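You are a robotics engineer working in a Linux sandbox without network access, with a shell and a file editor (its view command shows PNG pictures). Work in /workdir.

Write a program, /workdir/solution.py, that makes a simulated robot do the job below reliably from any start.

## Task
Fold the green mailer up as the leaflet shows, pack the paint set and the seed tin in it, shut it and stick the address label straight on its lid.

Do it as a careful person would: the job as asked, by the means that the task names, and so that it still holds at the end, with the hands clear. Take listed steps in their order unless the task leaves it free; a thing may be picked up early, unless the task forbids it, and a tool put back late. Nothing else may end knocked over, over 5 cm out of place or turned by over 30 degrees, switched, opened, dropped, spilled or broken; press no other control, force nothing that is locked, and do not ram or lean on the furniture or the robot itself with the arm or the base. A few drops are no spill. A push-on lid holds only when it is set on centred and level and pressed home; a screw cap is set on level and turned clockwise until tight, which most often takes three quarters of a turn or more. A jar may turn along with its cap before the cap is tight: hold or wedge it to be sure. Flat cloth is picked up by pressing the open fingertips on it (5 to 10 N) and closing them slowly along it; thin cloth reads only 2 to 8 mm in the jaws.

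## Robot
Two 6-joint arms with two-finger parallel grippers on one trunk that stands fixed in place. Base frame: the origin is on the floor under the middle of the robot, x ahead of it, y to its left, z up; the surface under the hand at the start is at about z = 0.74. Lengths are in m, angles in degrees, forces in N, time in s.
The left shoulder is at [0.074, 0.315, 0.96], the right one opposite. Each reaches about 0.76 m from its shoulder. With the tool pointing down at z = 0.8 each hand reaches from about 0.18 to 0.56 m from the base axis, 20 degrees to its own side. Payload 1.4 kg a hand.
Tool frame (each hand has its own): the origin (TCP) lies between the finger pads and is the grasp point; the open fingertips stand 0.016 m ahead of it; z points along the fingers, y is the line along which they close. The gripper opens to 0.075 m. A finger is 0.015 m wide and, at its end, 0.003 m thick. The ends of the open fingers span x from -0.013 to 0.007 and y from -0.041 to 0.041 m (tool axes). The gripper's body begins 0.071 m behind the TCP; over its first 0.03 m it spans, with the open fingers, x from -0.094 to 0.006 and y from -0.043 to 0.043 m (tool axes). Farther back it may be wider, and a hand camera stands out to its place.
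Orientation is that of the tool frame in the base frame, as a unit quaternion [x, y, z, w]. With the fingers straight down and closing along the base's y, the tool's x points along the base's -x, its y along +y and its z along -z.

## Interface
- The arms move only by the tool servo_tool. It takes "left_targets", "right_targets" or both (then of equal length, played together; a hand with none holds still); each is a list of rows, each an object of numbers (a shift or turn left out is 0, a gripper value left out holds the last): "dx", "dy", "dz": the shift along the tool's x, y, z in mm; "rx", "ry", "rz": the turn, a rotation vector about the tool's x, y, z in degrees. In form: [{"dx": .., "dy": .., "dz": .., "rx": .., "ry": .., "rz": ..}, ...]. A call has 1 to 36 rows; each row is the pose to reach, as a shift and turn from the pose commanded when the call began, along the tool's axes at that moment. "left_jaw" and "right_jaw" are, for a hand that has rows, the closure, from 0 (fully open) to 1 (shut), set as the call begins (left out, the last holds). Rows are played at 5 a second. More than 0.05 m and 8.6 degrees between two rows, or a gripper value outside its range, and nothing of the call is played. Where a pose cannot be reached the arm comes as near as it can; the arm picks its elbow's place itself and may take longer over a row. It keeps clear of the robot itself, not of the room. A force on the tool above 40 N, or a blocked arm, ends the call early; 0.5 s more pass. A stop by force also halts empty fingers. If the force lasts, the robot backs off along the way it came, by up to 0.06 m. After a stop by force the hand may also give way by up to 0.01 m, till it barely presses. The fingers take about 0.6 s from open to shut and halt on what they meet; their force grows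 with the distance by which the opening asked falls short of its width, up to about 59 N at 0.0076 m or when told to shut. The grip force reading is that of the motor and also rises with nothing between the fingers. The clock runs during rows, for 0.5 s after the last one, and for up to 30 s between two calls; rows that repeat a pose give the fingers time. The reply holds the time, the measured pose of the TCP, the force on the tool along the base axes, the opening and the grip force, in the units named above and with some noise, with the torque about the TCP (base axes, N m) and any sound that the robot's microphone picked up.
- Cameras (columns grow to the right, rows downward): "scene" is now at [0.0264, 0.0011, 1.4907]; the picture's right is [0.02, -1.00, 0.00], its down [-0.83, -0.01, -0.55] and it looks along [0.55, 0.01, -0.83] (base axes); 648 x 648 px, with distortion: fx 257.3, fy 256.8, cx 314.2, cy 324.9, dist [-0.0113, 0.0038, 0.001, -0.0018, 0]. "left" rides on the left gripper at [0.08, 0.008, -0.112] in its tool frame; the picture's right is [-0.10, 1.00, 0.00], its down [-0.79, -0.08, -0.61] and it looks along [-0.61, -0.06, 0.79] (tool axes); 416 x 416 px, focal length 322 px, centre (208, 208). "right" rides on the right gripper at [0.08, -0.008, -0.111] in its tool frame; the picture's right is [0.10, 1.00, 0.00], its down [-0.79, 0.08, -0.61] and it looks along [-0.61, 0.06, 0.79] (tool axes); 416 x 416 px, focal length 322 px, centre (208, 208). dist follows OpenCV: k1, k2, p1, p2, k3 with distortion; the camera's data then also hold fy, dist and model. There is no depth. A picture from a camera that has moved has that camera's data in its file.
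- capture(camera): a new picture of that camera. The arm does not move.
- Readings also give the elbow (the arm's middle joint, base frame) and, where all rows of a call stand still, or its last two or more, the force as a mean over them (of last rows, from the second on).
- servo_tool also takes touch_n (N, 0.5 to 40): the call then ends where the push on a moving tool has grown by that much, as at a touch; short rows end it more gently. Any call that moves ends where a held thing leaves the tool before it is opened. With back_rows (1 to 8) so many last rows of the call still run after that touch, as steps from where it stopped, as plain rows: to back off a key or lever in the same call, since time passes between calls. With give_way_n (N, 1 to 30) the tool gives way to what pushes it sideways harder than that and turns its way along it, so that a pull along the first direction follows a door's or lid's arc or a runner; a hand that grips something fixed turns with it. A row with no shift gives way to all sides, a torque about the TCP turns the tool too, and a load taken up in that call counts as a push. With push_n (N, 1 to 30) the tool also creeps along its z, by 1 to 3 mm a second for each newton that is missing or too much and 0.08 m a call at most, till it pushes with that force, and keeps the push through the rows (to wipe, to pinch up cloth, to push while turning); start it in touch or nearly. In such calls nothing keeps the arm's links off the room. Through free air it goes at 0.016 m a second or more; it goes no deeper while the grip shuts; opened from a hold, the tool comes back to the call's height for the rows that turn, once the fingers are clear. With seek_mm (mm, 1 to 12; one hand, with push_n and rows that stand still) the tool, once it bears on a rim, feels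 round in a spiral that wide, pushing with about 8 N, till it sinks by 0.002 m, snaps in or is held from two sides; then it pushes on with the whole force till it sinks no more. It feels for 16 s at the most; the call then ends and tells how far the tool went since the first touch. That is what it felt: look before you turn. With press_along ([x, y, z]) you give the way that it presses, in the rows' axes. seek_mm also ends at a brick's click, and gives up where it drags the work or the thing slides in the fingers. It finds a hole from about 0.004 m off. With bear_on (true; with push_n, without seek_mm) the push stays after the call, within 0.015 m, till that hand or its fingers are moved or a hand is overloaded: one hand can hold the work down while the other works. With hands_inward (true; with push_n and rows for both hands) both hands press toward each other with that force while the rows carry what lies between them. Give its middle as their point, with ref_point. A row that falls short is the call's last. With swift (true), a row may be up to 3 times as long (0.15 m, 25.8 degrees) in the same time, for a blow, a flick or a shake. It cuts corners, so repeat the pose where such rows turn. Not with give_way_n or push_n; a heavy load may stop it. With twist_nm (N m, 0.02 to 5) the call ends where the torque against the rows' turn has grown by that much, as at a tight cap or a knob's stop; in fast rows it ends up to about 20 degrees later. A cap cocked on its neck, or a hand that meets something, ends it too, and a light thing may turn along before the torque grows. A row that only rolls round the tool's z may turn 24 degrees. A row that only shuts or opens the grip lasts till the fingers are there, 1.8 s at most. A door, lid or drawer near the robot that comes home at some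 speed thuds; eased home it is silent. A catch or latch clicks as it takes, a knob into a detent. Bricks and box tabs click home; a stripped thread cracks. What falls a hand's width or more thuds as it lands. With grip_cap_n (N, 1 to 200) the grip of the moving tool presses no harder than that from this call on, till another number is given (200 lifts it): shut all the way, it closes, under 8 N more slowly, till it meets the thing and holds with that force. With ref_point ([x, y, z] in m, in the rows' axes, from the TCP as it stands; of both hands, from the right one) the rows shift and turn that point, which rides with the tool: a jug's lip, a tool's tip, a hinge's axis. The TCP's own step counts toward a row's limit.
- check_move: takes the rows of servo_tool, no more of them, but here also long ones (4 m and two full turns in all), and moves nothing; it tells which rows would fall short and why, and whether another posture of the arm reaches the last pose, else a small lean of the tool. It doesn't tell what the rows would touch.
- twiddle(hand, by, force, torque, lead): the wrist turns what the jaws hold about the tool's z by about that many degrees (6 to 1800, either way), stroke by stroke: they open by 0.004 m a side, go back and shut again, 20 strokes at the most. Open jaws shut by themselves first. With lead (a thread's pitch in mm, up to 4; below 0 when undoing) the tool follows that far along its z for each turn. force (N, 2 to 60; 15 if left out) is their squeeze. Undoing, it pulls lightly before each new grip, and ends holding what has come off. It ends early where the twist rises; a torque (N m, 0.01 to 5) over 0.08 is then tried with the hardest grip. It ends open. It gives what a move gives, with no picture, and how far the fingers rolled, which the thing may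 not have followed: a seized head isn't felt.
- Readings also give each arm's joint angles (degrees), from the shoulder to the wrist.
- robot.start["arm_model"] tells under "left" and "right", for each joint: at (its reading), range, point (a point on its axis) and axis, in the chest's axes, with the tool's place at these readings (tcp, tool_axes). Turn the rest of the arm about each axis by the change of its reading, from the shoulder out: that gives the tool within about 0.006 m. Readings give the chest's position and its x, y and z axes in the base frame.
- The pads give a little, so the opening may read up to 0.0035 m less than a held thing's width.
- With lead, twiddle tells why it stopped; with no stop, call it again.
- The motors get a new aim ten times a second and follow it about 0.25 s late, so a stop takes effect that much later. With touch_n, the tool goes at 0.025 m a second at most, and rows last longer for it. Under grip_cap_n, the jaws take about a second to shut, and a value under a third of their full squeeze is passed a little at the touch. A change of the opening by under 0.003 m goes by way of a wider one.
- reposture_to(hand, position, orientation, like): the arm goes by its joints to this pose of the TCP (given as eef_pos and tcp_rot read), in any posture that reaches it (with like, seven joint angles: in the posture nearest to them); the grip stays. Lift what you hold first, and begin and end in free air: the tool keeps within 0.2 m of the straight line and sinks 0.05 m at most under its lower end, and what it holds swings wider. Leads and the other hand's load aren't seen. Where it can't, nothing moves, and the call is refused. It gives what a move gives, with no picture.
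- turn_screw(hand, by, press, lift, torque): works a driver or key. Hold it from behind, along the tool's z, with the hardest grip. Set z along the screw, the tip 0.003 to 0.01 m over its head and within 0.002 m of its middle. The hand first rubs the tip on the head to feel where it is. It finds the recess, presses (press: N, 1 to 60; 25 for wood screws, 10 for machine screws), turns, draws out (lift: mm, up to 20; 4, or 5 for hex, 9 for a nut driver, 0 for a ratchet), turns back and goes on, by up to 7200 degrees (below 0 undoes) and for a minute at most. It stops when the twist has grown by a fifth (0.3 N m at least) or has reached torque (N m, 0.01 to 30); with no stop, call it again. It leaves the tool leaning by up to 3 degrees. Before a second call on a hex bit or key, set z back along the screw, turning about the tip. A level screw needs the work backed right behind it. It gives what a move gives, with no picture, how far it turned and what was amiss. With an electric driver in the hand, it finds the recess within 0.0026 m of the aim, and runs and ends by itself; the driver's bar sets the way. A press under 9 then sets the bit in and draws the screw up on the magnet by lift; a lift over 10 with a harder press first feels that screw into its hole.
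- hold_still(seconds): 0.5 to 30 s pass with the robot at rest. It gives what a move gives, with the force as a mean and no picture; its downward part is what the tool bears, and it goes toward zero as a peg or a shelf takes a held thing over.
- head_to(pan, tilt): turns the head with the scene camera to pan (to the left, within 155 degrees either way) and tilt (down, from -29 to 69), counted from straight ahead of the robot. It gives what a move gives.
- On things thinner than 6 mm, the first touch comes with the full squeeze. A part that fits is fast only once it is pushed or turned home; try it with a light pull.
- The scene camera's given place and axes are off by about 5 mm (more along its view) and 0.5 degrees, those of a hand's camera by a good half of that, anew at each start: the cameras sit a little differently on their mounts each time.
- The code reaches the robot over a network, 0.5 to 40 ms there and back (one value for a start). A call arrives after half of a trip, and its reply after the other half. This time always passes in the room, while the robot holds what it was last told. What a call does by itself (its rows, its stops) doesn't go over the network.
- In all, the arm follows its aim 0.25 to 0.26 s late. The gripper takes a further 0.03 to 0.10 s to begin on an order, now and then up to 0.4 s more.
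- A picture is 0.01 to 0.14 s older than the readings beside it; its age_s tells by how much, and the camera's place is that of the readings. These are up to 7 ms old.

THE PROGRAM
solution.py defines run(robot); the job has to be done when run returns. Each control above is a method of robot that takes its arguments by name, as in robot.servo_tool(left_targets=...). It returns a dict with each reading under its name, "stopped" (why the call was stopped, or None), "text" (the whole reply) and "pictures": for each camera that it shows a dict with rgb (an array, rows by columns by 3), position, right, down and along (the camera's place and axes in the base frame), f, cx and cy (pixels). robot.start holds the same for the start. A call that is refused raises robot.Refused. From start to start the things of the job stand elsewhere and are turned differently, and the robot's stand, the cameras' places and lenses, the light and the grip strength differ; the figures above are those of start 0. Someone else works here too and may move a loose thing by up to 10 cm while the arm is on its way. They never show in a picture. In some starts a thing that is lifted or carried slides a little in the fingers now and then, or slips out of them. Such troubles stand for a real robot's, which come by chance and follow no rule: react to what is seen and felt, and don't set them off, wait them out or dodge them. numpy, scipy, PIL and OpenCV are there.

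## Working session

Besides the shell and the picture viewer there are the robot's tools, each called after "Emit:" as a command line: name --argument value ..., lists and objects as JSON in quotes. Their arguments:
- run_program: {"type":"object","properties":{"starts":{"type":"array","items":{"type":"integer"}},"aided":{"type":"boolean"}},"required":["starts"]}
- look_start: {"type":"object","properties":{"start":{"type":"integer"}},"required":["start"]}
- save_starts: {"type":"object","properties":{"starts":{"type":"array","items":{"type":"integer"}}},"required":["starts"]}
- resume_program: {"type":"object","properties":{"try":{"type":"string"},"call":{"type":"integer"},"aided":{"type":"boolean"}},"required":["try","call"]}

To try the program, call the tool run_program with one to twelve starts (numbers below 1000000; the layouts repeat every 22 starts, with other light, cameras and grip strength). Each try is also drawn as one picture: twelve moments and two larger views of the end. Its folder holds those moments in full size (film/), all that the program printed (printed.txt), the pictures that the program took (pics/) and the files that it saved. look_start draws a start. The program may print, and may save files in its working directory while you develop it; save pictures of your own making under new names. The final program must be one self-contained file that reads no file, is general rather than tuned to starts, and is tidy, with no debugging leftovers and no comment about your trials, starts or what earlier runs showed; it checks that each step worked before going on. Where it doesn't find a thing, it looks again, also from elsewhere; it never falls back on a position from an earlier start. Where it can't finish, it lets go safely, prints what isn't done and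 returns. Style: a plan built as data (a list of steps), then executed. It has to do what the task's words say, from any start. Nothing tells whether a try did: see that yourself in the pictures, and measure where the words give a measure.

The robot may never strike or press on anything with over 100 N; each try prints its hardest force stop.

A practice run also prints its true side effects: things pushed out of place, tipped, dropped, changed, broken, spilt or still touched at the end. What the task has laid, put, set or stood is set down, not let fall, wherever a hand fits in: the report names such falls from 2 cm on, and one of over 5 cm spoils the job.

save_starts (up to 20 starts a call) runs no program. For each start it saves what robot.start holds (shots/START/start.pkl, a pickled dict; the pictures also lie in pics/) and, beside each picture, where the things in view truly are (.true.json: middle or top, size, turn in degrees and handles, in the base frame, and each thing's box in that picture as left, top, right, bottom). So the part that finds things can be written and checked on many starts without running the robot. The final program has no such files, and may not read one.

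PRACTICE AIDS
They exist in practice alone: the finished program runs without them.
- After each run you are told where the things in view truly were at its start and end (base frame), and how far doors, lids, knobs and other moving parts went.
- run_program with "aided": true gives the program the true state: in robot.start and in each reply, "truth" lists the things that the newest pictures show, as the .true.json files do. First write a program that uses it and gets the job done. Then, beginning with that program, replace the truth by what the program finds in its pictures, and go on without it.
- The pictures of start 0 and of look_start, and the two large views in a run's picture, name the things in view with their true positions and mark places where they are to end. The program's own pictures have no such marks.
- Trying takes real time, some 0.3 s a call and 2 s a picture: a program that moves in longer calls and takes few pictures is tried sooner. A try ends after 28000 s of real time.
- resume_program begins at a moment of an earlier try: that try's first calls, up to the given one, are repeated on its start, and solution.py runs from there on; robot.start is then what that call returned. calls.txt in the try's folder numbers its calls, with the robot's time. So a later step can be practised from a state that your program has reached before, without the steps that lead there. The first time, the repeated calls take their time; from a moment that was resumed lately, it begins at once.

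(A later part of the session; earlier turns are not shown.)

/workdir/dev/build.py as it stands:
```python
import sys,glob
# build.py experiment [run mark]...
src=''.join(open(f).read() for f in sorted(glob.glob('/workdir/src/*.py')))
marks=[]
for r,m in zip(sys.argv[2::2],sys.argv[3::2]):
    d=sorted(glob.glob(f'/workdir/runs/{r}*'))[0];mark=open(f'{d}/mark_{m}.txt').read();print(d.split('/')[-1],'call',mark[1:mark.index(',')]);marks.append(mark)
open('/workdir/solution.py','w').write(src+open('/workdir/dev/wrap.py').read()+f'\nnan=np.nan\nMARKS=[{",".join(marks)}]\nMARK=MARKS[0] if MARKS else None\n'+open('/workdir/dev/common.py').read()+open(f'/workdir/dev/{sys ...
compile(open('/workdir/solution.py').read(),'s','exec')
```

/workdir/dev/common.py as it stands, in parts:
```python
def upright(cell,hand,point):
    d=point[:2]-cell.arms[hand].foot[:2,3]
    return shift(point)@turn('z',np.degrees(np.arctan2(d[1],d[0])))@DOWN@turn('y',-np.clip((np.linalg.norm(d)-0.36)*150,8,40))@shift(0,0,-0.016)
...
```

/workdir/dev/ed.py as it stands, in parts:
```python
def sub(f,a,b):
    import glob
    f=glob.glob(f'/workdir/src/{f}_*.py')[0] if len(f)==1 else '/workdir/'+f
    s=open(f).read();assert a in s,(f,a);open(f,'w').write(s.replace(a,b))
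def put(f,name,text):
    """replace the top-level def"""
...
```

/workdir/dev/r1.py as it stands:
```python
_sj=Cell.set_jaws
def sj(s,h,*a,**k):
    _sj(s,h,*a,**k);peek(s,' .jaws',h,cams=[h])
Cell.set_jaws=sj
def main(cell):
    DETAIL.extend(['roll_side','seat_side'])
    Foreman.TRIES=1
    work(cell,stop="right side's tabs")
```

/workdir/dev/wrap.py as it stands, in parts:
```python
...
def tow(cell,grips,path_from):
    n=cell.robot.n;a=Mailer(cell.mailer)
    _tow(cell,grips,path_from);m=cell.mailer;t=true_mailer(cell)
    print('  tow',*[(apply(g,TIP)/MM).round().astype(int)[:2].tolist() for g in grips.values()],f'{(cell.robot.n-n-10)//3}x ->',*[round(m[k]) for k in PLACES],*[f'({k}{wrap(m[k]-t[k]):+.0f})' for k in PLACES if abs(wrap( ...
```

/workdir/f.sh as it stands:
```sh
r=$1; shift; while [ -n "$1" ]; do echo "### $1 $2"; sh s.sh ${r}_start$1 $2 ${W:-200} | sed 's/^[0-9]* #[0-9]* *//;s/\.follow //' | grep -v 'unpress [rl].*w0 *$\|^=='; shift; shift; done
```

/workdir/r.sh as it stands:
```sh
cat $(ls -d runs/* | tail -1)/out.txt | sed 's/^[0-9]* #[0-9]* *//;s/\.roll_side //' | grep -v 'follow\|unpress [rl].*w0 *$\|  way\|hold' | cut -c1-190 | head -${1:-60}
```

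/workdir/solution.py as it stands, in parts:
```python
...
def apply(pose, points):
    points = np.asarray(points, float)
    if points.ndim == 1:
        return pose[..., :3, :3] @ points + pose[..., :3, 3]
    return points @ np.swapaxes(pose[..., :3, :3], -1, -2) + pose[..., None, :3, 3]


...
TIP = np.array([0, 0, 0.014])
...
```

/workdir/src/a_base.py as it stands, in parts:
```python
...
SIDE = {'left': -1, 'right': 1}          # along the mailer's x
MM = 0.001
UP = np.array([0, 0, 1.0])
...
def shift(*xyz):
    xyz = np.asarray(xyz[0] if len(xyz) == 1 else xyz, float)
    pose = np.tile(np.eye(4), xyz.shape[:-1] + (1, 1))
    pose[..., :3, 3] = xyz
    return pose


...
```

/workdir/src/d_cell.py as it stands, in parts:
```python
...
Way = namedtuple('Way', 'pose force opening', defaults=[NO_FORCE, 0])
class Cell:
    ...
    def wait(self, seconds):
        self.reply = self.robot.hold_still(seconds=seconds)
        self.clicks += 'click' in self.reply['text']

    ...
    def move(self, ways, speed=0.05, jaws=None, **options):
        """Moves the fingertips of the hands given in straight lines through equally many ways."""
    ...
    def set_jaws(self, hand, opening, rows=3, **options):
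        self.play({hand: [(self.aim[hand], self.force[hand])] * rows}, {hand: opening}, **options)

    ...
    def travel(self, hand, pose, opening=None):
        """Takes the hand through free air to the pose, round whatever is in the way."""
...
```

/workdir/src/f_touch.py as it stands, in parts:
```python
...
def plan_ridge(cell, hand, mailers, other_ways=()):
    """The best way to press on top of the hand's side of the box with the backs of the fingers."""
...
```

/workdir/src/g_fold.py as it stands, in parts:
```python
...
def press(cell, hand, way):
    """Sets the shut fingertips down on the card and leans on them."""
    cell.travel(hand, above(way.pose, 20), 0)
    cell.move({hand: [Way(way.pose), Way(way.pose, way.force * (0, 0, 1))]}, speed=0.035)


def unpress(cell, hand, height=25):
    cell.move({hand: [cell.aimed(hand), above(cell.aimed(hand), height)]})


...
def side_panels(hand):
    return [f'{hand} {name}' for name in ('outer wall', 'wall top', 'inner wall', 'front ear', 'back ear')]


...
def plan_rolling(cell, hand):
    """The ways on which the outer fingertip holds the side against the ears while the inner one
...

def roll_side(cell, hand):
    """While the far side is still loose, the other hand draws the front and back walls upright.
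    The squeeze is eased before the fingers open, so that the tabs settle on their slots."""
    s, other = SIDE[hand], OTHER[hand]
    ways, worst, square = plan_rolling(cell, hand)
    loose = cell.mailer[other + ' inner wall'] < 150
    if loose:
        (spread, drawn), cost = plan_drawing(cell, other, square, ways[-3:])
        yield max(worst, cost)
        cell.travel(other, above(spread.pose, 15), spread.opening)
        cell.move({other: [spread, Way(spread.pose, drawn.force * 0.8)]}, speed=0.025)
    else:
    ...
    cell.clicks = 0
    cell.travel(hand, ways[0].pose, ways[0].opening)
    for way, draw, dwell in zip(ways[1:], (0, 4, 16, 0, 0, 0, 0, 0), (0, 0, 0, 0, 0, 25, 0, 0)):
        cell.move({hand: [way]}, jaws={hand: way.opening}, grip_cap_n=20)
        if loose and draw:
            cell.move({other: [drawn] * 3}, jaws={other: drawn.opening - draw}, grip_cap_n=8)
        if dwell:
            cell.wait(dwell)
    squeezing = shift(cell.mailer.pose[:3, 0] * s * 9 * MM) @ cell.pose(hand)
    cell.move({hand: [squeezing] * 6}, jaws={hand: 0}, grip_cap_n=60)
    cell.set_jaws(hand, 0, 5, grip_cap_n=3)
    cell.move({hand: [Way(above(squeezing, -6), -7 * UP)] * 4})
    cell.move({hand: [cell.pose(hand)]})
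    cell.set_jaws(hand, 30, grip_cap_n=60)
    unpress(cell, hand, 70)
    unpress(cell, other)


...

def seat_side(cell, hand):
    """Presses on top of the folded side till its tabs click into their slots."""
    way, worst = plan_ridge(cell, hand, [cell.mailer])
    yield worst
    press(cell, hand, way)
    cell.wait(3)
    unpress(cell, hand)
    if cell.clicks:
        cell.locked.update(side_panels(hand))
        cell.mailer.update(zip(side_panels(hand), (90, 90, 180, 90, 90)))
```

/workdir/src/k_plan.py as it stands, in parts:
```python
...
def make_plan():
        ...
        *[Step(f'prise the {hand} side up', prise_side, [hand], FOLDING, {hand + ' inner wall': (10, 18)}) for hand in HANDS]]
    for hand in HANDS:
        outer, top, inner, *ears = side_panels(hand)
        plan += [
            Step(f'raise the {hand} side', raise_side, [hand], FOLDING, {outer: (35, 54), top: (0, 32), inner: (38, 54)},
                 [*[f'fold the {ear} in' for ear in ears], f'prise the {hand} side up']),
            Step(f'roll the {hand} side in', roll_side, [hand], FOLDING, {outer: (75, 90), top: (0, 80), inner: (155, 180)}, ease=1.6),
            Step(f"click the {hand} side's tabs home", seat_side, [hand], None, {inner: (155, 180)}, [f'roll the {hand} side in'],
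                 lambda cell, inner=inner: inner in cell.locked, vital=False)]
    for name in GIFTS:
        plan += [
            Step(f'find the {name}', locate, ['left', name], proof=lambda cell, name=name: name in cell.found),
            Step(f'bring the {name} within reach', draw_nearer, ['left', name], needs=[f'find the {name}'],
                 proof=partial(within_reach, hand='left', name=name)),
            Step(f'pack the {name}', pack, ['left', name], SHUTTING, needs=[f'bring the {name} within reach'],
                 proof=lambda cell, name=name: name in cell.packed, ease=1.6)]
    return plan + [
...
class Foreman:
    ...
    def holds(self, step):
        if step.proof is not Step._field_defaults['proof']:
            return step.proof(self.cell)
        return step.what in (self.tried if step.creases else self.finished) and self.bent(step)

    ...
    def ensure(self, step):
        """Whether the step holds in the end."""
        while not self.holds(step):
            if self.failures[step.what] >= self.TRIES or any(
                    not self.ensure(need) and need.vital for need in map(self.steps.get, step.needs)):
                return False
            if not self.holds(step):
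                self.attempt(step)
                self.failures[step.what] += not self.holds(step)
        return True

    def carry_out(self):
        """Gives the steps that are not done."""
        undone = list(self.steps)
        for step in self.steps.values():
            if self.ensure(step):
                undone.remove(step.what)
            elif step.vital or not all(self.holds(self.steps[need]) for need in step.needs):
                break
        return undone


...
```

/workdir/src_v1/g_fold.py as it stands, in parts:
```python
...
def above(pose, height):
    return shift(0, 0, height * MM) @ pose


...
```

```bash
cd /workdir && sed -i 's/(apply(g,TIP)\/MM).round().astype(int)\[:2\].tolist() for g in grips.values()/(apply(g.pose,TIP)\/MM).round().astype(int)[:2].tolist() for g in grips.values()/' dev/common.py && cat src/g_slide.py && python3 dev/build.py r1 078_start10 632
```

```text
# -------------------------------------------------------------------------------------- sliding

PLACES = {'x': np.arange(250, 631, 10), 'y': np.arange(-240, 301, 10), 'yaw': np.arange(-180, 180, 5)}
SLIDING_SPOTS = MM * np.array([(s * x, y, CARD) for s in (1, -1) for x, y in (
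    (125, 20), (125, -20), (190, 0), (50, 0), (50, -88), (50, 88), (45, 150), (45, 200), (35, 255))])


def clearances(cell):
    """For all PLACES of the mailer: how far it stays from other things, and its weight from the table's edge."""
    points = placed(cell.mailer.stack(), RIM_PANEL, RIM_POINT)[::3]
    points = apply(turn('z', PLACES['yaw']) @ inverse(cell.mailer.pose), points)[..., :2] / MM
    steps = np.arange(-600, 1000, 5)
    floor = np.stack(np.meshgrid(steps * MM, steps * MM, TABLE + 5 * MM, indexing='ij'), -1)[:, :, 0]
    free = np.min([block.distance(floor) for block in cell.blocks.values()], 0)
    rows, columns = [((PLACES[key] - steps[0]) // 5) for key in 'xy']
    room = np.stack([np.min([free[np.ix_(rows + i, columns + j)] for i, j in np.round(turned / 5).astype(int)], 0)
                     for turned in points], -1)
    return room, np.broadcast_to((PLACES['x'][:, None, None] + points[..., 0].mean(1)) * MM - cell.table_edge, room.shape)


def chart(cell, goal):
    """A function that gives, from any state of the mailer, its states on the roomiest way to the goal."""
    def index(mailer):
        return np.array([np.abs(wrap(values - mailer[key], 360 if key == 'yaw' else 1e4)).argmin() for key, values in PLACES.items()])

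    room, footing = clearances(cell)
    toll = 3 * lack(room, 0.01, 0.035) + 30 * lack(room, -0.003, 0.008) + 10 * lack(footing, 0.04, 0.08)
    toll[[0, -1]] = toll[:, [0, -1]] = 1e6
    moves = np.indices((3, 3, 3)).reshape(3, -1).T - 1
    lengths = np.linalg.norm(moves * (1, 1, 1.5), axis=1)
    to_go, last = np.full(toll.shape, 1e12), None
    to_go[tuple(index(goal))] = 0
    while not np.array_equal(to_go, last):
        last, to_go = to_go, np.minimum(to_go, grey_erosion(to_go, structure=-lengths.reshape(3, 3, 3), mode='wrap') + toll)

    def path_from(start):
        trail = [index(start)]
        while to_go[tuple(trail[-1] % toll.shape)] > 0:
            ahead = to_go[tuple(((trail[-1] + moves) % toll.shape).T)]
            trail.append(trail[-1] + moves[(ahead + np.where(lengths, lengths, np.inf)).argmin()])
        path = np.array([[values[0] + i * (values[1] - values[0]) for i, values in zip(place, PLACES.values())] for place in trail], float)
        ends = [(mailer['x'], mailer['y'], near[2] + wrap(mailer['yaw'] - near[2])) for mailer, near in ((start, path[0]), (goal, path[-1]))]
        path = uniform_filter1d(np.vstack([[ends[0]] * 2, path[1:-1], [ends[1]] * 2]), 3, axis=0, mode='nearest')
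        return [start.changed(dict(zip(PLACES, place))) for place in path]

    return path_from


def towing_strain(cell, hand, poses, mailer):
    arm = cell.arms[hand]
    return (strain(cell, hand, poses, -6 * UP, [mailer], skip=cell.locked) + lack(arm.slack(arm.joints(above(poses, 40))), 4, 14)
            + lack(apply(poses, TIP)[:, 0] - cell.table_edge, 0.02, 0.04))


def worth_of(cell, hand, grips, path):
    """How far along the path, and how easily, the hand can keep each grip (a pose in the mailer's frame)."""
    costs = np.array([towing_strain(cell, hand, state.pose @ grips, state) for state in path])
    return (np.cumprod(costs < 1.2, 0) * (1 - costs / 3))[3:].sum(0)


def choose_pinch(cell, path, sides):
    """The grip of one hand on a finished side of the box that takes it farthest along the path."""
    options = []
    for side in sides:
        grips = np.array([shift(SIDE[side] * 90 * MM, 0, 56 * MM) @ turn('z', roll) @ DOWN @ turn('y', -tilt)
                          for roll in (90, -90) for tilt in (20, 10, 30, 40, 50)])
        for hand in HANDS:
            options += zip(worth_of(cell, hand, grips, path), [{hand: Way(grip, -1.5 * UP, 36)} for grip in grips])
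    return max(options, key=lambda option: option[0])


def choose_fingertips(cell, path):
    """The grips in which both hands' fingertips, pressed on the card, take it farthest along the path."""
    mailer, middle, options = cell.mailer, path[len(path) // 3].pose, []
    spots = SLIDING_SPOTS[mailer.distance(apply(mailer.pose, SLIDING_SPOTS)) < 3 * MM]
    for hand in HANDS:
        x, y, _ = (spots - apply(inverse(middle), cell.arms[hand].foot[:3, 3])).T
        grips = np.vstack([shift(spots) @ turn('z', np.degrees(np.arctan2(y, x))) @ turn('x', SIDE[hand] * lean) @ DOWN
                           @ turn('y', -tilt) @ shift(0, 0, -16 * MM) for lean in (0, 15) for tilt in range(10, 51, 10)])
        options.append(list(zip(worth_of(cell, hand, grips, path), grips)))
    pairs = [(min(a_worth, b_worth) * np.interp(np.linalg.norm((a - b)[:2, 3]), (0.08, 0.18, 0.35), (0, 0.3, 1)), dict(zip(HANDS, (a, b))))
             for a_worth, a in options[0] for b_worth, b in options[1]]
    best, poses = (0, {}), np.array([state.pose for state in path])
    for worth, grips in sorted(pairs, key=lambda pair: -pair[0]):
        if worth <= best[0]:
            break
        apart = cell.apart({hand: cell.arms[hand].joints(poses @ grips[hand]) for hand in HANDS}, dict.fromkeys(HANDS, 0))
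        best = max(best, (worth * np.cumprod(~(apart < 0.025)).mean(), grips), key=lambda pair: pair[0])
    return best[0], {hand: Way(grip, -6 * UP) for hand, grip in best[1].items()}


def choose_flanks(cell, path):
    """The grips in which the hands, with the shut box between them, take it farthest along the path."""
    worths, grips = [], {}
    for hand, s in SIDE.items():
        attitudes = ATTITUDES[(s * ATTITUDES[:, 0, 2] < -0.6) & (ATTITUDES[:, 2, 2] < -0.5)]
        poses = shift(s * 97 * MM, 0, 35 * MM) @ attitudes @ shift(-TIP)
        worth = worth_of(cell, hand, poses, path)
        worths.append(worth.max())
        grips[hand] = Way(poses[worth.argmax()], np.array([-5 * s, 0, 0]))
    return min(worths), grips


def miss(mailer, goal):
    """How far the mailer is from its goal; under 1 it has arrived."""
    return max(np.hypot(goal['x'] - mailer['x'], goal['y'] - mailer['y']) / 10, abs(wrap(goal['yaw'] - mailer['yaw'])) / 4)


def tow(cell, grips, path_from):
    """Takes the mailer along its path, looking after each short move, for as long as the grips (ways
    in the mailer's frame) last."""
    def force(hand):
        return cell.mailer.pose[:3, :3] @ grips[hand].force

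    def clear(hand, pose):
        return shift(-unit(force(hand)) * (24 + grips[hand].opening / 2) * MM) @ pose

    poses = {hand: cell.mailer.pose @ grip.pose for hand, grip in grips.items()}
    for hand, pose in poses.items():
        cell.travel(hand, clear(hand, pose), grips[hand].opening)
    cell.move({hand: [pose] for hand, pose in poses.items()}, speed=0.04)
    cell.move({hand: [Way(pose, force(hand))] * 3 for hand, pose in poses.items()}, jaws=dict.fromkeys(grips, 0), grip_cap_n=40)
    slips = dict.fromkeys(grips, np.zeros(3))
    for count in range(15):
        path = path_from(cell.mailer)
        ahead = path[3]
        poses = {hand: ahead.pose @ shift(slips[hand]) @ grip.pose for hand, grip in grips.items()}
        joints = {**cell.aim, **{hand: cell.arms[hand].joints(pose) for hand, pose in poses.items()}}
        worst = max(towing_strain(cell, hand, pose[None], ahead)[0] for hand, pose in poses.items())
        if count and (miss(cell.mailer, path[-1]) < 0.6 or worst > 1.5 or cell.apart(joints) < 0.02
                      or max(map(np.linalg.norm, slips.values())) > 0.04):
            break
        forces = {hand: force(hand) - 0.45 * force(hand)[2] * unit(apply(pose, TIP) - apply(cell.aimed(hand), TIP))
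                  for hand, pose in poses.items()}
        try:
            cell.move({hand: [Way(cell.aimed(hand), forces[hand]), Way(poses[hand], forces[hand])] for hand in grips})
        except Trouble:
            break
        cell.mailer = fit_mailer([cell.look('scene')], path[2], [])
        slips = {hand: apply(inverse(cell.mailer.pose) @ poses[hand], TIP) - apply(grip.pose, TIP) for hand, grip in grips.items()}
    cell.move({hand: [cell.pose(hand)] * 2 + [clear(hand, cell.pose(hand))] for hand in grips},
              jaws={hand: grip.opening for hand, grip in grips.items()})


def slide(cell, goal):
    """Slides the mailer over the table to the goal, or as near to it as it will go."""
    path_from, left = chart(cell, goal), [np.inf] * 2
    sides = [side for side in SIDE if side + ' inner wall' in cell.locked]
    while miss(cell.mailer, goal) > 1:
        path = path_from(cell.mailer)
        if cell.mailer['lid'] > 30:
            worth, grips = choose_flanks(cell, path[:12])
        else:
            worth, grips = choose_pinch(cell, path[:30], sides) if sides else choose_fingertips(cell, path[:12])
        if not worth or len(path) >= min(left[:-1]):
            return
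        left.append(len(path))
        tow(cell, grips, path_from)
        cell.mailer = fit_mailer([cell.look('scene')], cell.mailer, [])
078_start10 call 632
```

Emit:
resume_program --try "078_start10" --call 632 --aided true

```text
start 10: the program ran to its end; ended at 1187 s after 108 calls; force stops 0; side effects: none; picture: runs/084_start10/film.png
truly, at the start (base frame, m): green mailer middle [0.39, -0.076, 0.741], turned -81.0 degrees; paint set middle [0.596, 0.186, 0.758], turned -95.0 degrees; green mailer inside top [0.394, -0.076, 0.743], turned -81.0 degrees; seed tin middle [0.507, 0.194, 0.758], turned -95.0 degrees; address label middle [0.379, -0.408, 0.815], turned -80.0 degrees; green mailer right front ear middle [0.322, -0.203, 0.741], turned to -0.0 degrees (shut 90.0, open 0.0); green mailer right outer wall middle [0.409, -0.2, 0.741], turned to -0.0 degrees (shut 90.0, open 0.0); green mailer right wall top middle [0.415, -0.234, 0.741], turned to 0.0 degrees (shut 90.0, open 0.0); green mailer right inner wall middle [0.42, -0.268, 0.741], turned to 0.0 degrees (shut 90.0, open 0.0); green mailer front wall middle [0.304, -0.09, 0.741], turned to 0.0 degrees (shut 90.0, open 0.0); green mailer right back ear middle [0.493, -0.177, 0.741], turned to 0.0 degrees (shut 90.0, open 0.0); label feeder middle [0.424, -0.4, 0.777], turned -80.0 degrees; green mailer back wall middle [0.477, -0.063, 0.741], turned to -0.0 degrees (shut 90.0, open 0.0); green mailer left front ear middle [0.287, 0.024, 0.741], turned to -0.0 degrees (shut 90.0, open 0.0); green mailer right lid wing middle [0.579, -0.154, 0.741], turned to 0.0 degrees (shut 90.0, open 0.0); green mailer left outer wall middle [0.371, 0.047, 0.741], turned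 to -0.0 degrees (shut 90.0, open 0.0)
truly, at the end (base frame, m): green mailer middle [0.403, -0.011, 0.741], turned -90.0 degrees; paint set middle [0.596, 0.186, 0.758], turned -95.0 degrees; green mailer inside top [0.407, -0.011, 0.743], turned -90.0 degrees; seed tin middle [0.507, 0.194, 0.758], turned -95.0 degrees; address label middle [0.379, -0.408, 0.815], turned -80.0 degrees; green mailer left wall top middle [0.403, 0.08, 0.805], turned to 87.3 degrees (shut 90.0, open 0.0); green mailer left inner wall middle [0.403, 0.076, 0.774], turned to 92.4 degrees (shut 90.0, open 0.0); green mailer left outer wall middle [0.403, 0.083, 0.773], turned to 89.6 degrees (shut 90.0, open 0.0); green mailer left lid wing middle [0.451, 0.092, 0.86], turned to 29.9 degrees (shut 90.0, open 0.0); green mailer left back ear middle [0.435, 0.08, 0.772], turned to 89.5 degrees (shut 90.0, open 0.0); green mailer lid middle [0.463, -0.01, 0.859], turned to -0.6 degrees (shut 90.0, open 0.0); green mailer front wall middle [0.347, -0.011, 0.773], turned to 91.2 degrees (shut 90.0, open 0.0); green mailer back wall middle [0.46, -0.01, 0.773], turned to 88.8 degrees (shut 90.0, open 0.0); green mailer tuck flap middle [0.465, -0.01, 0.942], turned to 0.1 degrees (shut 90.0, open 0.0); green mailer right front ear middle [0.373, -0.101, 0.771], turned to 89.6 degrees (shut 90.0, open 0.0); green mailer right back ear middle [0.436, -0.102, 0.772], turned to 86.3 degrees (shut 90.0, open 0.0)
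truly, parts that move: green mailer right front ear turns from 90 (shut) to 0 (open) degrees: -0 at the start, -0 to 96.2 on the way, 89.6 at the end; green mailer right outer wall turns from 90 (shut) to 0 (open) degrees: -0 at the start, -0 to 0.8 on the way, 0.6 at the end; green mailer right wall top turns from 90 (shut) to 0 (open) degrees: 0 at the start, 0 to 6.3 on the way, 6.2 at the end; green mailer right inner wall turns from 90 (shut) to 0 (open) degrees: 0 at the start, 0 to 12 on the way, 11.9 at the end; green mailer front wall turns from 90 (shut) to 0 (open) degrees: 0 at the start, 0 to 91.2 on the way, 91.2 at the end; green mailer right back ear turns from 90 (shut) to 0 (open) degrees: 0 at the start, 0 to 90.8 on the way, 86.3 at the end; green mailer back wall turns from 90 (shut) to 0 (open) degrees: -0 at the start, -0 to 88.9 on the way, 88.8 at the end; green mailer left front ear turns from 90 (shut) to 0 (open) degrees: -0 at the start, -0 to 105.6 on the way, 89.5 at the end
```

```bash
cd /workdir; cat runs/084*/out.txt | cut -c1-220 | tail -32
```

```text
1084 #660  .roll_side l[-77,-5,51] e[7,-4,1] F[1.7,1.3,-5.0] w23 Li=138
   stop 1084.8 stopped in row 2 (left hand): the held thing left the tool; the commanded pose is now the  ['perform', 'roll_side']
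1087 #667  .roll_side l[-76,-5,50] e[10,-4,4] F[1.8,2.5,-5.1] w19 y=-45 Li=151 Rfe=89 Rbe=86
1113 #671  .wait l[-76,-5,50] e[10,-4,4] F[1.9,2.5,-5.4] w19 r[82,1,53] e[3,1,-6] F[-0.0,-0.6,-5.8] w17 F=91
1114 #674  .roll_side l[-74,-3,42] e[9,-2,5] F[1.5,2.4,-4.7] w23 Li=153
1114 #677  .roll_side l[-71,-2,29] e[9,-1,2] F[0.2,0.6,-2.4] w28 Li=155
1116 #680  .roll_side l[-80,-2,31] e[0,0,3] F[0.3,0.7,-1.4] w8 y=-47 Lt=70 Li=180
1118 #683  .jaws l[-80,-2,31] e[0,0,3] F[0.3,0.8,-1.5] w9 
   sound 1119.7 heard: click, click
1120 #686  .roll_side l[-80,-4,22] e[0,-2,-1] F[-0.2,0.2,-7.4] w10 Lt=82
1121 #689  .roll_side l[-81,-1,24] e[0,3,3] F[0.3,-0.2,-0.8] w9 B=89
1122 #692  .jaws l[-80,-2,23] e[0,2,2] F[0.1,-0.1,-0.2] w29 
1124 #695  .unpress l[-82,-5,90] e[-1,-1,-1] F[-0.2,-0.1,0.6] w29 
1126 #698  .unpress r[80,-2,80] e[1,-2,-5] F[0.3,0.0,1.6] w17 
  seen x=394 y=-45 yaw=-85 F=90 B=87 tuck=3 Lfe=95 Lbe=83 Lo=91 Lt=80 Li=182 Lw=30 Rfe=88 Rbe=87 Ri=18 | Lfe+6 Rt-6 Lbe-7
== 1136s #707 seat_side left 
1144 #712  .press l[-66,-11,61] e[-1,-3,-3] F[-1.4,-0.2,-11.6] w0 Lt=88
1147 #716  .wait l[-66,-11,61] e[-1,-3,-3] F[-1.4,-0.2,-11.6] w0 r[167,-62,236] e[-1,-1,1] F[-0.1,-0.1,0.1] w17 
1150 #719  .unpress l[-64,-9,91] e[1,-1,2] F[0.5,0.4,-0.4] w0 
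  seen Lfe=90 Lbe=90 Lt=90 Lw=34 | Rt-6
== 1155s #726 raise_side right 
   way2 0.9 [lean40@-54 cam@-97] J3:35 Ri#6:4 ap177 sag0
   way3 0.9 [lean50@-45 cam@-102] J3:34 Ri#6:4 ap181 sag7
   hold0 0.8 [lean30@-112 cam@-121] J3:63 F#14:11 ap51 sag92
raise_side strain 3.28 hold [lean30@-112 cam@-121] [-30.  -0.] push [lean30@-90 cam@-90] [lean70@-34 cam@-102]
  strain 3.3 -> slide 400 -10 -90 (9s)
1181 #730  .tow l[-90,10,46] e[0,-1,0] F[0.5,0.7,-0.4] w36 
1183 #732  .tow l[-96,5,39] e[-6,-6,-8] F[0.2,0.1,0.3] w9 
1184 #734  .tow l[-112,1,40] e[-7,-6,-7] F[-0.5,0.1,-0.1] w9 
1185 #737  .tow l[-100,24,40] e[-7,-4,-7] F[-0.5,-0.5,0.6] w9 
1187 #740  .tow l[-92,5,83] e[-1,1,1] F[-0.0,-0.1,0.4] w36 
[('main', 2374), ('work', 2326), ('ensure', 2134), ('attempt_', 2310), ('attempt', 2122), ('act', 2102), ('prepare', 2093), ('slide', 1601), ('tow', 2336), ('apply', 83)] TypeError('tuple indices must be integers or slic
```

```bash
cd /workdir && grep -n "print('  tow'" dev/common.py solution.py runs/084_start10/solution.py | cut -c1-200; sed -n 2330,2337p runs/084_start10/solution.py | cut -c1-200
```

```text
solution.py:2336:    print('  tow',*[(apply(g,TIP)/MM).round().astype(int)[:2].tolist() for g in grips.values()],f'{(cell.robot.n-n-10)//3}x ->',*[round(m[k]) for k in PLACES],*[f'({k}{wrap(m[k]-t[k])
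runs/084_start10/solution.py:2336:    print('  tow',*[(apply(g,TIP)/MM).round().astype(int)[:2].tolist() for g in grips.values()],f'{(cell.robot.n-n-10)//3}x ->',*[round(m[k]) for k in PLACES],*[f'({k
    else: print('ALL DONE',round(cell.robot.t),'cpu',round(time.process_time()))
    let_go(cell);watch(cell);cell.park()
_tow=tow
def tow(cell,grips,path_from):
    n=cell.robot.n;a=Mailer(cell.mailer)
    _tow(cell,grips,path_from);m=cell.mailer;t=true_mailer(cell)
    print('  tow',*[(apply(g,TIP)/MM).round().astype(int)[:2].tolist() for g in grips.values()],f'{(cell.robot.n-n-10)//3}x ->',*[round(m[k]) for k in PLACES],*[f'({k}{wrap(m[k]-t[k]):+.0f})' for k in
```

```bash
cd /workdir && cat dev/build.py; grep -l "print('  tow'" dev/*.py
```

```text
import sys,glob
# build.py experiment [run mark]...
src=''.join(open(f).read() for f in sorted(glob.glob('/workdir/src/*.py')))
marks=[]
for r,m in zip(sys.argv[2::2],sys.argv[3::2]):
    d=sorted(glob.glob(f'/workdir/runs/{r}*'))[0];mark=open(f'{d}/mark_{m}.txt').read();print(d.split('/')[-1],'call',mark[1:mark.index(',')]);marks.append(mark)
open('/workdir/solution.py','w').write(src+open('/workdir/dev/wrap.py').read()+f'\nnan=np.nan\nMARKS=[{",".join(marks)}]\nMARK=MARKS[0] if MARKS else None\n'+open('/workdir/dev/common.py').read()+open(f'/workdir/dev/{sys.argv[1]}.py').read())
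compile(open('/workdir/solution.py').read(),'s','exec')
dev/wrap.py
```

```bash
cd /workdir && sed -i 's/(apply(g,TIP)\/MM).round().astype(int)\[:2\].tolist() for g in grips.values()/(apply(g.pose,TIP)\/MM).round().astype(int)[:2].tolist() for g in grips.values()/' dev/wrap.py && python3 dev/build.py r1 078_start10 632 && grep -c "apply(g.pose,TIP)" solution.py
```

```text
078_start10 call 632
1
```

Emit:
resume_program --try "078_start10" --call 632 --aided true

```text
start 10: the program ran to its end; ended at 1324 s after 208 calls; force stops 0; side effects: none; picture: runs/085_start10/film.png
truly, at the start (base frame, m): green mailer middle [0.39, -0.076, 0.741], turned -81.0 degrees; paint set middle [0.596, 0.186, 0.758], turned -95.0 degrees; green mailer inside top [0.394, -0.076, 0.743], turned -81.0 degrees; seed tin middle [0.507, 0.194, 0.758], turned -95.0 degrees; address label middle [0.379, -0.408, 0.815], turned -80.0 degrees; green mailer right front ear middle [0.322, -0.203, 0.741], turned to -0.0 degrees (shut 90.0, open 0.0); green mailer right outer wall middle [0.409, -0.2, 0.741], turned to -0.0 degrees (shut 90.0, open 0.0); green mailer right wall top middle [0.415, -0.234, 0.741], turned to 0.0 degrees (shut 90.0, open 0.0); green mailer right inner wall middle [0.42, -0.268, 0.741], turned to 0.0 degrees (shut 90.0, open 0.0); green mailer front wall middle [0.304, -0.09, 0.741], turned to 0.0 degrees (shut 90.0, open 0.0); green mailer right back ear middle [0.493, -0.177, 0.741], turned to 0.0 degrees (shut 90.0, open 0.0); label feeder middle [0.424, -0.4, 0.777], turned -80.0 degrees; green mailer back wall middle [0.477, -0.063, 0.741], turned to -0.0 degrees (shut 90.0, open 0.0); green mailer left front ear middle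 [0.287, 0.024, 0.741], turned to -0.0 degrees (shut 90.0, open 0.0); green mailer right lid wing middle [0.579, -0.154, 0.741], turned to 0.0 degrees (shut 90.0, open 0.0); green mailer left outer wall middle [0.371, 0.047, 0.741], turned to -0.0 degrees (shut 90.0, open 0.0)
truly, at the end (base frame, m): green mailer middle [0.399, -0.041, 0.741], turned -85.0 degrees; paint set middle [0.596, 0.186, 0.758], turned -95.0 degrees; green mailer inside top [0.403, -0.04, 0.743], turned -85.0 degrees; seed tin middle [0.507, 0.194, 0.758], turned -95.0 degrees; address label middle [0.379, -0.408, 0.815], turned -80.0 degrees; label feeder middle [0.424, -0.4, 0.777], turned -80.0 degrees
truly, parts that move: green mailer right front ear turns from 90 (shut) to 0 (open) degrees: -0 at the start, -0 to 102.8 on the way, 89.7 at the end; green mailer right outer wall turns from 90 (shut) to 0 (open) degrees: -0 at the start, -0 to 90.4 on the way, 50.8 at the end; green mailer right wall top turns from 90 (shut) to 0 (open) degrees: 0 at the start, 0 to 24.6 on the way, 11.6 at the end; green mailer right inner wall turns from 90 (shut) to 0 (open) degrees: 0 at the start, 0 to 67.5 on the way, 38.3 at the end; green mailer front wall turns from 90 (shut) to 0 (open) degrees: 0 at the start, 0 to 91.3 on the way, 84 at the end; green mailer right back ear turns from 90 (shut) to 0 (open) degrees: 0 at the start, 0 to 93 on the way, 86.4 at the end; green mailer back wall turns from 90 (shut) to 0 (open) degrees: -0 at the start, -0 to 84.9 on the way, 82.6 at the end; green mailer left front ear turns from 90 (shut) to 0 (open) degrees: -0 at the start, -0 to 107.1 on the way, 84.4 at the end
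```

```bash
cd /workdir; sh r.sh 120 | tail -n +13
```

```text
l[-76,0,42] e[7,1,5] F[1.2,0.6,-3.8] w23 Li=153
l[-73,1,32] e[7,2,5] F[0.8,0.6,-3.4] w28 Li=154
l[-78,3,39] e[4,2,7] F[-0.0,1.2,-2.3] w12 x=399 y=-48 tilt=2 Lfe=90 Lt=71 Li=175 Rfe=103 Rbe=93 Ro=2
.jaws l[-79,3,38] e[4,2,6] F[-0.5,0.6,-1.7] w12 
l[-78,-1,29] e[4,-1,4] F[-0.1,1.8,-9.4] w12 tilt=0 Rfe=101 Rbe=91
l[-78,1,33] e[1,2,4] F[0.5,0.6,-1.7] w12 
.jaws l[-78,1,33] e[1,2,4] F[0.6,0.7,-1.7] w30 
.unpress l[-80,-1,99] e[-1,0,0] F[0.3,0.2,-0.3] w30 
.unpress r[78,0,84] e[-1,0,0] F[0.4,-0.1,0.4] w17 Rfe=90 Rbe=86
  seen x=396 y=-46 yaw=-85 F=90 B=83 Lfe=95 Lbe=87 Lo=90 Lt=80 Li=178 Lw=30 Rfe=89 Rbe=86 Ro=3 Ri=15 | Lfe+5 Lt+9 Rt-6
== 1133s #701 seat_side left 
.press l[-67,-10,62] e[-2,-2,-2] F[0.4,0.2,-13.0] w0 F=86 B=85
.wait l[-67,-10,63] e[-2,-2,-2] F[0.5,0.2,-13.0] w0 r[165,-62,237] e[-1,0,2] F[1.3,-1.0,0.6] w17 
  seen tuck=4 Lbe=98 Ri=9 | Lfe+5 Lbe+9 Ri-9 Lt+8
  FAILED
GAVE UP click the left side's tabs home
== 1153s #720 prise_side right RETRY
  strain 0.3 
.press l[-42,-6,3] e[-2,-6,-4] F[-0.3,0.2,-17.5] w0 
.prise r[211,4,6] e[5,-1,0] F[-2.9,0.2,-3.6] w43 
.prise r[196,3,9] e[-9,-1,3] F[-11.0,0.2,-2.5] w43 l[-39,-5,5] e[2,-5,-2] F[4.7,0.4,-18.2] w0 
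.prise r[154,2,51] e[-34,-2,-1] F[-4.1,-1.2,-1.3] w43 
.wait l[-39,-5,5] e[2,-5,-2] F[4.7,0.4,-18.2] w0 r[153,2,51] e[-35,-2,-1] F[-4.0,-1.1,-1.5] w43 Ro=-0 Rt=19 Ri=76
.prise r[221,4,26] e[0,-1,0] F[-0.1,-0.0,-0.0] w42 l[-43,-6,3] e[-3,-6,-4] F[-0.3,-0.0,-17.6] w0 
.prise r[212,3,6] e[7,-1,0] F[-3.2,-0.0,-3.6] w43 
.prise r[200,3,8] e[-6,-1,2] F[-4.9,0.3,-2.0] w42 l[-38,-6,5] e[2,-6,-2] F[4.5,0.1,-18.2] w0 
.prise r[161,3,60] e[-17,-2,-1] F[-1.9,-0.4,-0.9] w42 
.wait l[-38,-6,5] e[2,-6,-2] F[4.5,0.2,-18.2] w0 r[161,2,60] e[-17,-2,-1] F[-1.8,-0.4,-0.8] w42 Ro=5 Rt=17 Ri=66
.prise r[219,1,30] e[-1,-3,-1] F[0.0,-0.3,0.9] w42 l[-43,-6,3] e[-2,-6,-4] F[-0.2,0.2,-17.6] w0 
  seen y=-41 F=85 Lo=53 Li=115 Ri=30 | Lfe+11 Lt+24 Rt-7 Lbe+14
== 1206s #755 raise_side right 
  strain 3.0 -> slide 400 -10 -80 (15s)
  seen Lbe=101 | Lfe+10 Lbe+16 Lt+24
.press l[-34,-4,3] e[-3,-3,-3] F[-0.2,0.1,-14.4] w0 
.wait l[-34,-4,3] e[-3,-4,-3] F[-0.2,0.1,-14.4] w0 r[57,-2,76] e[-2,-2,4] F[-0.4,0.8,-1.5] w0 y=-42 F=84 B=83 Lfe=84 Lo=55 Li=114 Rbe=90 Ro=90 Rt=25 Ri=92
.stroke r[153,-1,76] e[0,-1,-1] F[0.4,-0.2,0.6] w0 
  seen Ro=48 Rt=32 Ri=52 | Lfe+9 Lt+24 Rt+20 Lbe+14
== 1293s #803 roll_side right 
  strain 99.0 -> slide 400 -10 -100 
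  seen Lbe=96 Rfe=84 | Lfe+9 Lbe+10 Rfe-6 Lt+24 Rt+20
While trying to roll the right side in: the hands have no room for it
  at prepare
.let_go l[-199,-10,226] e[0,0,0] F[-0.7,-0.8,0.2] w15 Lbe=86 Lt=56 Rt=12 Ri=50
.let_go r[175,-63,238] e[-1,-1,1] F[0.4,0.1,-0.0] w15 
  seen Lbe=102 | Lfe+12 Lbe+16 Lt+24 Rt+20
  seen | Lfe+12 Lbe+17 Lt+24 Rt+20
  FAILED
GAVE UP roll the right side in
.let_go l[-199,-9,226] e[0,0,0] F[-0.4,-0.2,0.1] w30 
.let_go r[174,-62,234] e[-1,-1,-1] F[0.9,-0.2,0.2] w30 
```

```bash
cd /workdir && python3 - <<'E'
import sys; sys.path.insert(0,'dev')
from ed import *
G='src/g_fold.py'
sub(G,'''def roll_side(cell, hand):
    """While the far side is still loose, the other hand draws the front and back walls upright.
    The squeeze is eased before the fingers open, so that the tabs settle on their slots."""
''','''def squeeze_side(cell, hand, pose):
    """Astride the side, the fingers squeeze it flat and then stroke down it lightly, till its tabs click."""
    for _ in range(3):
        cell.move({hand: [Way(pose, -2 * UP)] * 6}, jaws={hand: 0}, grip_cap_n=60)
        cell.set_jaws(hand, 0, 5, grip_cap_n=3)
        cell.move({hand: [Way(above(pose, -2), -7 * UP)] * 4})
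        if cell.clicks:
            break
    cell.move({hand: [cell.pose(hand)]})
    cell.set_jaws(hand, 30, grip_cap_n=60)
    unpress(cell, hand, 70)


def astride(cell, hand, pose):
    """From the pose in which the rolling ends, that with the side midway between the fingers."""
    return shift(cell.mailer.pose[:3, 0] * SIDE[hand] * 9 * MM) @ pose


def roll_side(cell, hand):
    """While the far side is still loose, the other hand draws the front and back walls upright."""
''')
sub(G,'''    squeezing = shift(cell.mailer.pose[:3, 0] * s * 9 * MM) @ cell.pose(hand)
    cell.move({hand: [squeezing] * 6}, jaws={hand: 0}, grip_cap_n=60)
    cell.set_jaws(hand, 0, 5, grip_cap_n=3)
    cell.move({hand: [Way(above(squeezing, -6), -7 * UP)] * 4})
    cell.move({hand: [cell.pose(hand)]})
    cell.set_jaws(hand, 30, grip_cap_n=60)
    unpress(cell, hand, 70)
    unpress(cell, other)
''','''    too_high = (cell.pose(hand) - ways[-1].pose)[2, 3] / MM
    squeeze_side(cell, hand, astride(cell, hand, above(cell.pose(hand), -too_high)))
    unpress(cell, other)
''')
put(G,'seat_side','''
def seat_side(cell, hand):
    """Presses on top of the folded side to set its tabs home. If they have not clicked, it is squeezed anew."""
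    way, worst = plan_ridge(cell, hand, [cell.mailer])
    yield worst
    press(cell, hand, way)
    cell.wait(3)
    unpress(cell, hand)
    if cell.clicks:
        cell.locked.update(side_panels(hand))
        cell.mailer.update(zip(side_panels(hand), (90, 90, 180, 90, 90)))
    else:
        pose = astride(cell, hand, plan_rolling(cell, hand)[0][-1].pose)
        cell.travel(hand, above(pose, 60), 34)
        cell.move({hand: [pose]})
        squeeze_side(cell, hand, pose)
''')
sub('k',"lambda cell, inner=inner: inner in cell.locked, vital=False)]","lambda cell, inner=inner: inner in cell.locked)]")
sub('k','''            if self.failures[step.what] >= self.TRIES or any(
                    not self.ensure(need) and need.vital for need in map(self.steps.get, step.needs)):
''','''            if self.failures[step.what] >= self.TRIES or not all(self.ensure(self.steps[need]) for need in step.needs):
''')
sub('k',"            elif step.vital or not all(self.holds(self.steps[need]) for need in step.needs):\n","            elif step.vital:\n")
E
sed -i 's/Foreman.TRIES=1/Foreman.TRIES=2/' dev/r1.py
sh f.sh 078 16 2>/dev/null | head -0; grep -n "== " runs/078_start16/out.txt | sed -n '14,40p' | cut -c1-80; grep -A12 "raise_side right" runs/078_start16/out.txt | cut -c1-180 | head -30
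python3 dev/build.py r1 078_start10 632; OMP_NUM_THREADS=1 timeout 20 python3 dev/fake.py >/dev/null; grep -v roll_side tmp/out.txt | head -12
```

```text
221:== 1092s #618 prise_side left 
236:== 1141s #653 prise_side right 
251:== 1203s #692 raise_side left 
270:== 1258s #749 roll_side left 
287:== 1308s #809 seat_side left 
292:== 1323s #821 raise_side right 
313:== 1379s #878 roll_side right 
329:== 1435s #935 seat_side right 
334:== 1449s #947 locate left seed tin 
335:== 1453s #950 pack left seed tin 
345:== 1494s #986 locate left paint set 
346:== 1499s #989 pack left paint set 
356:== 1540s #1025 fold_wing left 
378:== 1609s #1076 fold_wing right 
401:== 1680s #1127 fold_wing right RETRY
423:== 1747s #1174 fold_flap left 
433:== 1802s #1211 lower_lid left 
447:== 1859s #1258 tuck_flap left 
463:== 1906s #1328 press_lid left 
471:== 1964s #1360 locate_label right 
472:== 1968s #1363 stick_label right 
496:== 2085s #1455 press_label 
== 1323s #821 raise_side right 
   way2 0.7 [lean50@-30 cam@-168] J3:33 table#31:6 ap201 sag0
   hold0 0.7 [lean30@-135 cam@-135] J3:60 Li#17:13 ap57 sag89
raise_side strain 1.16 hold [lean30@-135 cam@-135] [-30.   0.] push [lean40@-54 cam@-173] [lean40@-36 cam@-145]
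  strain 1.2 
1340 #826  .press l[-33,-3,4] e[-3,-3,-3] F[0.2,0.1,-14.8] w0 
1345 #831  .follow r[236,0,9] e[-1,0,0] F[0.9,-0.7,0.9] w0 
1347 #834  .follow r[212,2,25] e[2,2,-2] F[0.2,-0.9,0.9] w0 Ro=3 Rt=10 Ri=32
1348 #837  .follow r[190,4,34] e[-2,4,6] F[-0.9,-0.0,-0.3] w0 Ro=10 Rt=14 Ri=41
1349 #840  .follow r[173,2,54] e[3,2,-2] F[-1.1,0.4,1.1] w0 Ro=26 Rt=16 Ri=44
1350 #843  .follow r[146,1,76] e[-1,2,3] F[-1.9,0.6,-0.2] w0 Ro=50 Rt=14 Ri=39
1352 #846  .follow r[119,2,85] e[-3,2,4] F[-0.8,-0.6,-0.0] w0 Ro=70 Rt=12 Ri=35
1353 #849  .follow r[93,2,85] e[-4,2,4] F[0.1,0.2,-0.8] w0 Rfe=89 Rbe=89 Ro=88
078_start10 call 632
  strain 0.7 
43 #667  .wait l[-80,-12,37] e[5,-11,-10] F[-0.1,-0.4,0.7] w19 r[90,-14,25] e[12,-14,-34] F[0.9,-0.1,0.9] w17 
47 #676  .squeeze_side l[-94,-14,19] e[-8,-7,-7] F[0.2,0.5,-0.6] w0 
48 #679  .jaws l[-94,-14,19] e[-8,-7,-7] F[0.2,0.5,-0.6] w0 
50 #682  .squeeze_side l[-115,-35,-6] e[-28,-28,-30] F[-0.0,-0.7,1.8] w0 
52 #685  .squeeze_side l[-91,-11,22] e[-5,-4,-5] F[0.1,0.3,-1.0] w0 
53 #688  .jaws l[-91,-11,22] e[-5,-4,-5] F[0.1,0.3,-1.0] w0 
55 #691  .squeeze_side l[-115,-35,-6] e[-28,-28,-30] F[-0.0,-0.7,1.8] w0 
57 #694  .squeeze_side l[-91,-11,22] e[-5,-4,-5] F[0.1,0.3,-1.0] w0 
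59 #697  .jaws l[-91,-11,22] e[-5,-4,-5] F[0.1,0.3,-1.0] w0 
60 #700  .squeeze_side l[-115,-35,-6] e[-28,-28,-30] F[-0.0,-0.7,1.8] w0 
62 #703  .squeeze_side l[-119,-37,-9] e[-4,-2,-3] F[0.0,-0.7,1.8] w0 
```

Emit:
resume_program --try "078_start10" --call 632 --aided true

```text
start 10: the program ran to its end; ended at 1383 s after 277 calls; force stops 0; side effects: none; picture: runs/086_start10/film.png
truly, at the start (base frame, m): green mailer middle [0.39, -0.076, 0.741], turned -81.0 degrees; paint set middle [0.596, 0.186, 0.758], turned -95.0 degrees; green mailer inside top [0.394, -0.076, 0.743], turned -81.0 degrees; seed tin middle [0.507, 0.194, 0.758], turned -95.0 degrees; address label middle [0.379, -0.408, 0.815], turned -80.0 degrees; green mailer right front ear middle [0.322, -0.203, 0.741], turned to -0.0 degrees (shut 90.0, open 0.0); green mailer right outer wall middle [0.409, -0.2, 0.741], turned to -0.0 degrees (shut 90.0, open 0.0); green mailer right wall top middle [0.415, -0.234, 0.741], turned to 0.0 degrees (shut 90.0, open 0.0); green mailer right inner wall middle [0.42, -0.268, 0.741], turned to 0.0 degrees (shut 90.0, open 0.0); green mailer front wall middle [0.304, -0.09, 0.741], turned to 0.0 degrees (shut 90.0, open 0.0); green mailer right back ear middle [0.493, -0.177, 0.741], turned to 0.0 degrees (shut 90.0, open 0.0); label feeder middle [0.424, -0.4, 0.777], turned -80.0 degrees; green mailer back wall middle [0.477, -0.063, 0.741], turned to -0.0 degrees (shut 90.0, open 0.0); green mailer left front ear middle [0.287, 0.024, 0.741], turned to -0.0 degrees (shut 90.0, open 0.0); green mailer right lid wing middle [0.579, -0.154, 0.741], turned to 0.0 degrees (shut 90.0, open 0.0); green mailer left outer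 wall middle [0.371, 0.047, 0.741], turned to -0.0 degrees (shut 90.0, open 0.0)
truly, at the end (base frame, m): green mailer middle [0.398, 0.004, 0.741], turned -81.0 degrees; paint set middle [0.596, 0.186, 0.758], turned -95.0 degrees; green mailer inside top [0.402, 0.004, 0.743], turned -81.0 degrees; seed tin middle [0.507, 0.194, 0.758], turned -95.0 degrees; address label middle [0.379, -0.408, 0.815], turned -80.0 degrees; green mailer left lid wing middle [0.432, 0.113, 0.86], turned to 29.8 degrees (shut 90.0, open 0.0); green mailer right lid wing middle [0.476, -0.09, 0.86], turned to 0.1 degrees (shut 90.0, open 0.0); green mailer left wall top middle [0.383, 0.093, 0.805], turned to 87.2 degrees (shut 90.0, open 0.0); green mailer right wall top middle [0.412, -0.085, 0.804], turned to 91.3 degrees (shut 90.0, open 0.0); green mailer tuck flap middle [0.464, 0.014, 0.942], turned to 0.0 degrees (shut 90.0, open 0.0); green mailer left outer wall middle [0.383, 0.096, 0.773], turned to 89.6 degrees (shut 90.0, open 0.0); green mailer right front ear middle [0.381, -0.09, 0.771], turned to 89.5 degrees (shut 90.0, open 0.0); green mailer left inner wall middle [0.384, 0.089, 0.774], turned to 92.2 degrees (shut 90.0, open 0.0); green mailer right outer wall middle [0.412, -0.089, 0.773], turned to 89.6 degrees (shut 90.0, open 0.0); green mailer left back ear middle [0.416, 0.098, 0.773], turned to 89.5 degrees (shut 90.0, open 0.0); green mailer right inner wall middle [0.411, -0.081, 0.773], turned to 88.0 degrees (shut 90.0, open 0.0)
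truly, parts that move: green mailer right front ear turns from 90 (shut) to 0 (open) degrees: -0 at the start, -0 to 95.9 on the way, 89.5 at the end; green mailer right outer wall turns from 90 (shut) to 0 (open) degrees: -0 at the start, -0 to 90.4 on the way, 89.6 at the end; green mailer right wall top turns from 90 (shut) to 0 (open) degrees: 0 at the start, 0 to 98.3 on the way, 91.3 at the end; green mailer right inner wall turns from 90 (shut) to 0 (open) degrees: 0 at the start, 0 to 107.8 on the way, 88 at the end; green mailer front wall turns from 90 (shut) to 0 (open) degrees: 0 at the start, 0 to 91.2 on the way, 91 at the end; green mailer right back ear turns from 90 (shut) to 0 (open) degrees: 0 at the start, 0 to 91.1 on the way, 89.5 at the end; green mailer back wall turns from 90 (shut) to 0 (open) degrees: -0 at the start, -0 to 87.7 on the way, 87.1 at the end; green mailer left front ear turns from 90 (shut) to 0 (open) degrees: -0 at the start, -0 to 106.9 on the way, 89.5 at the end
```

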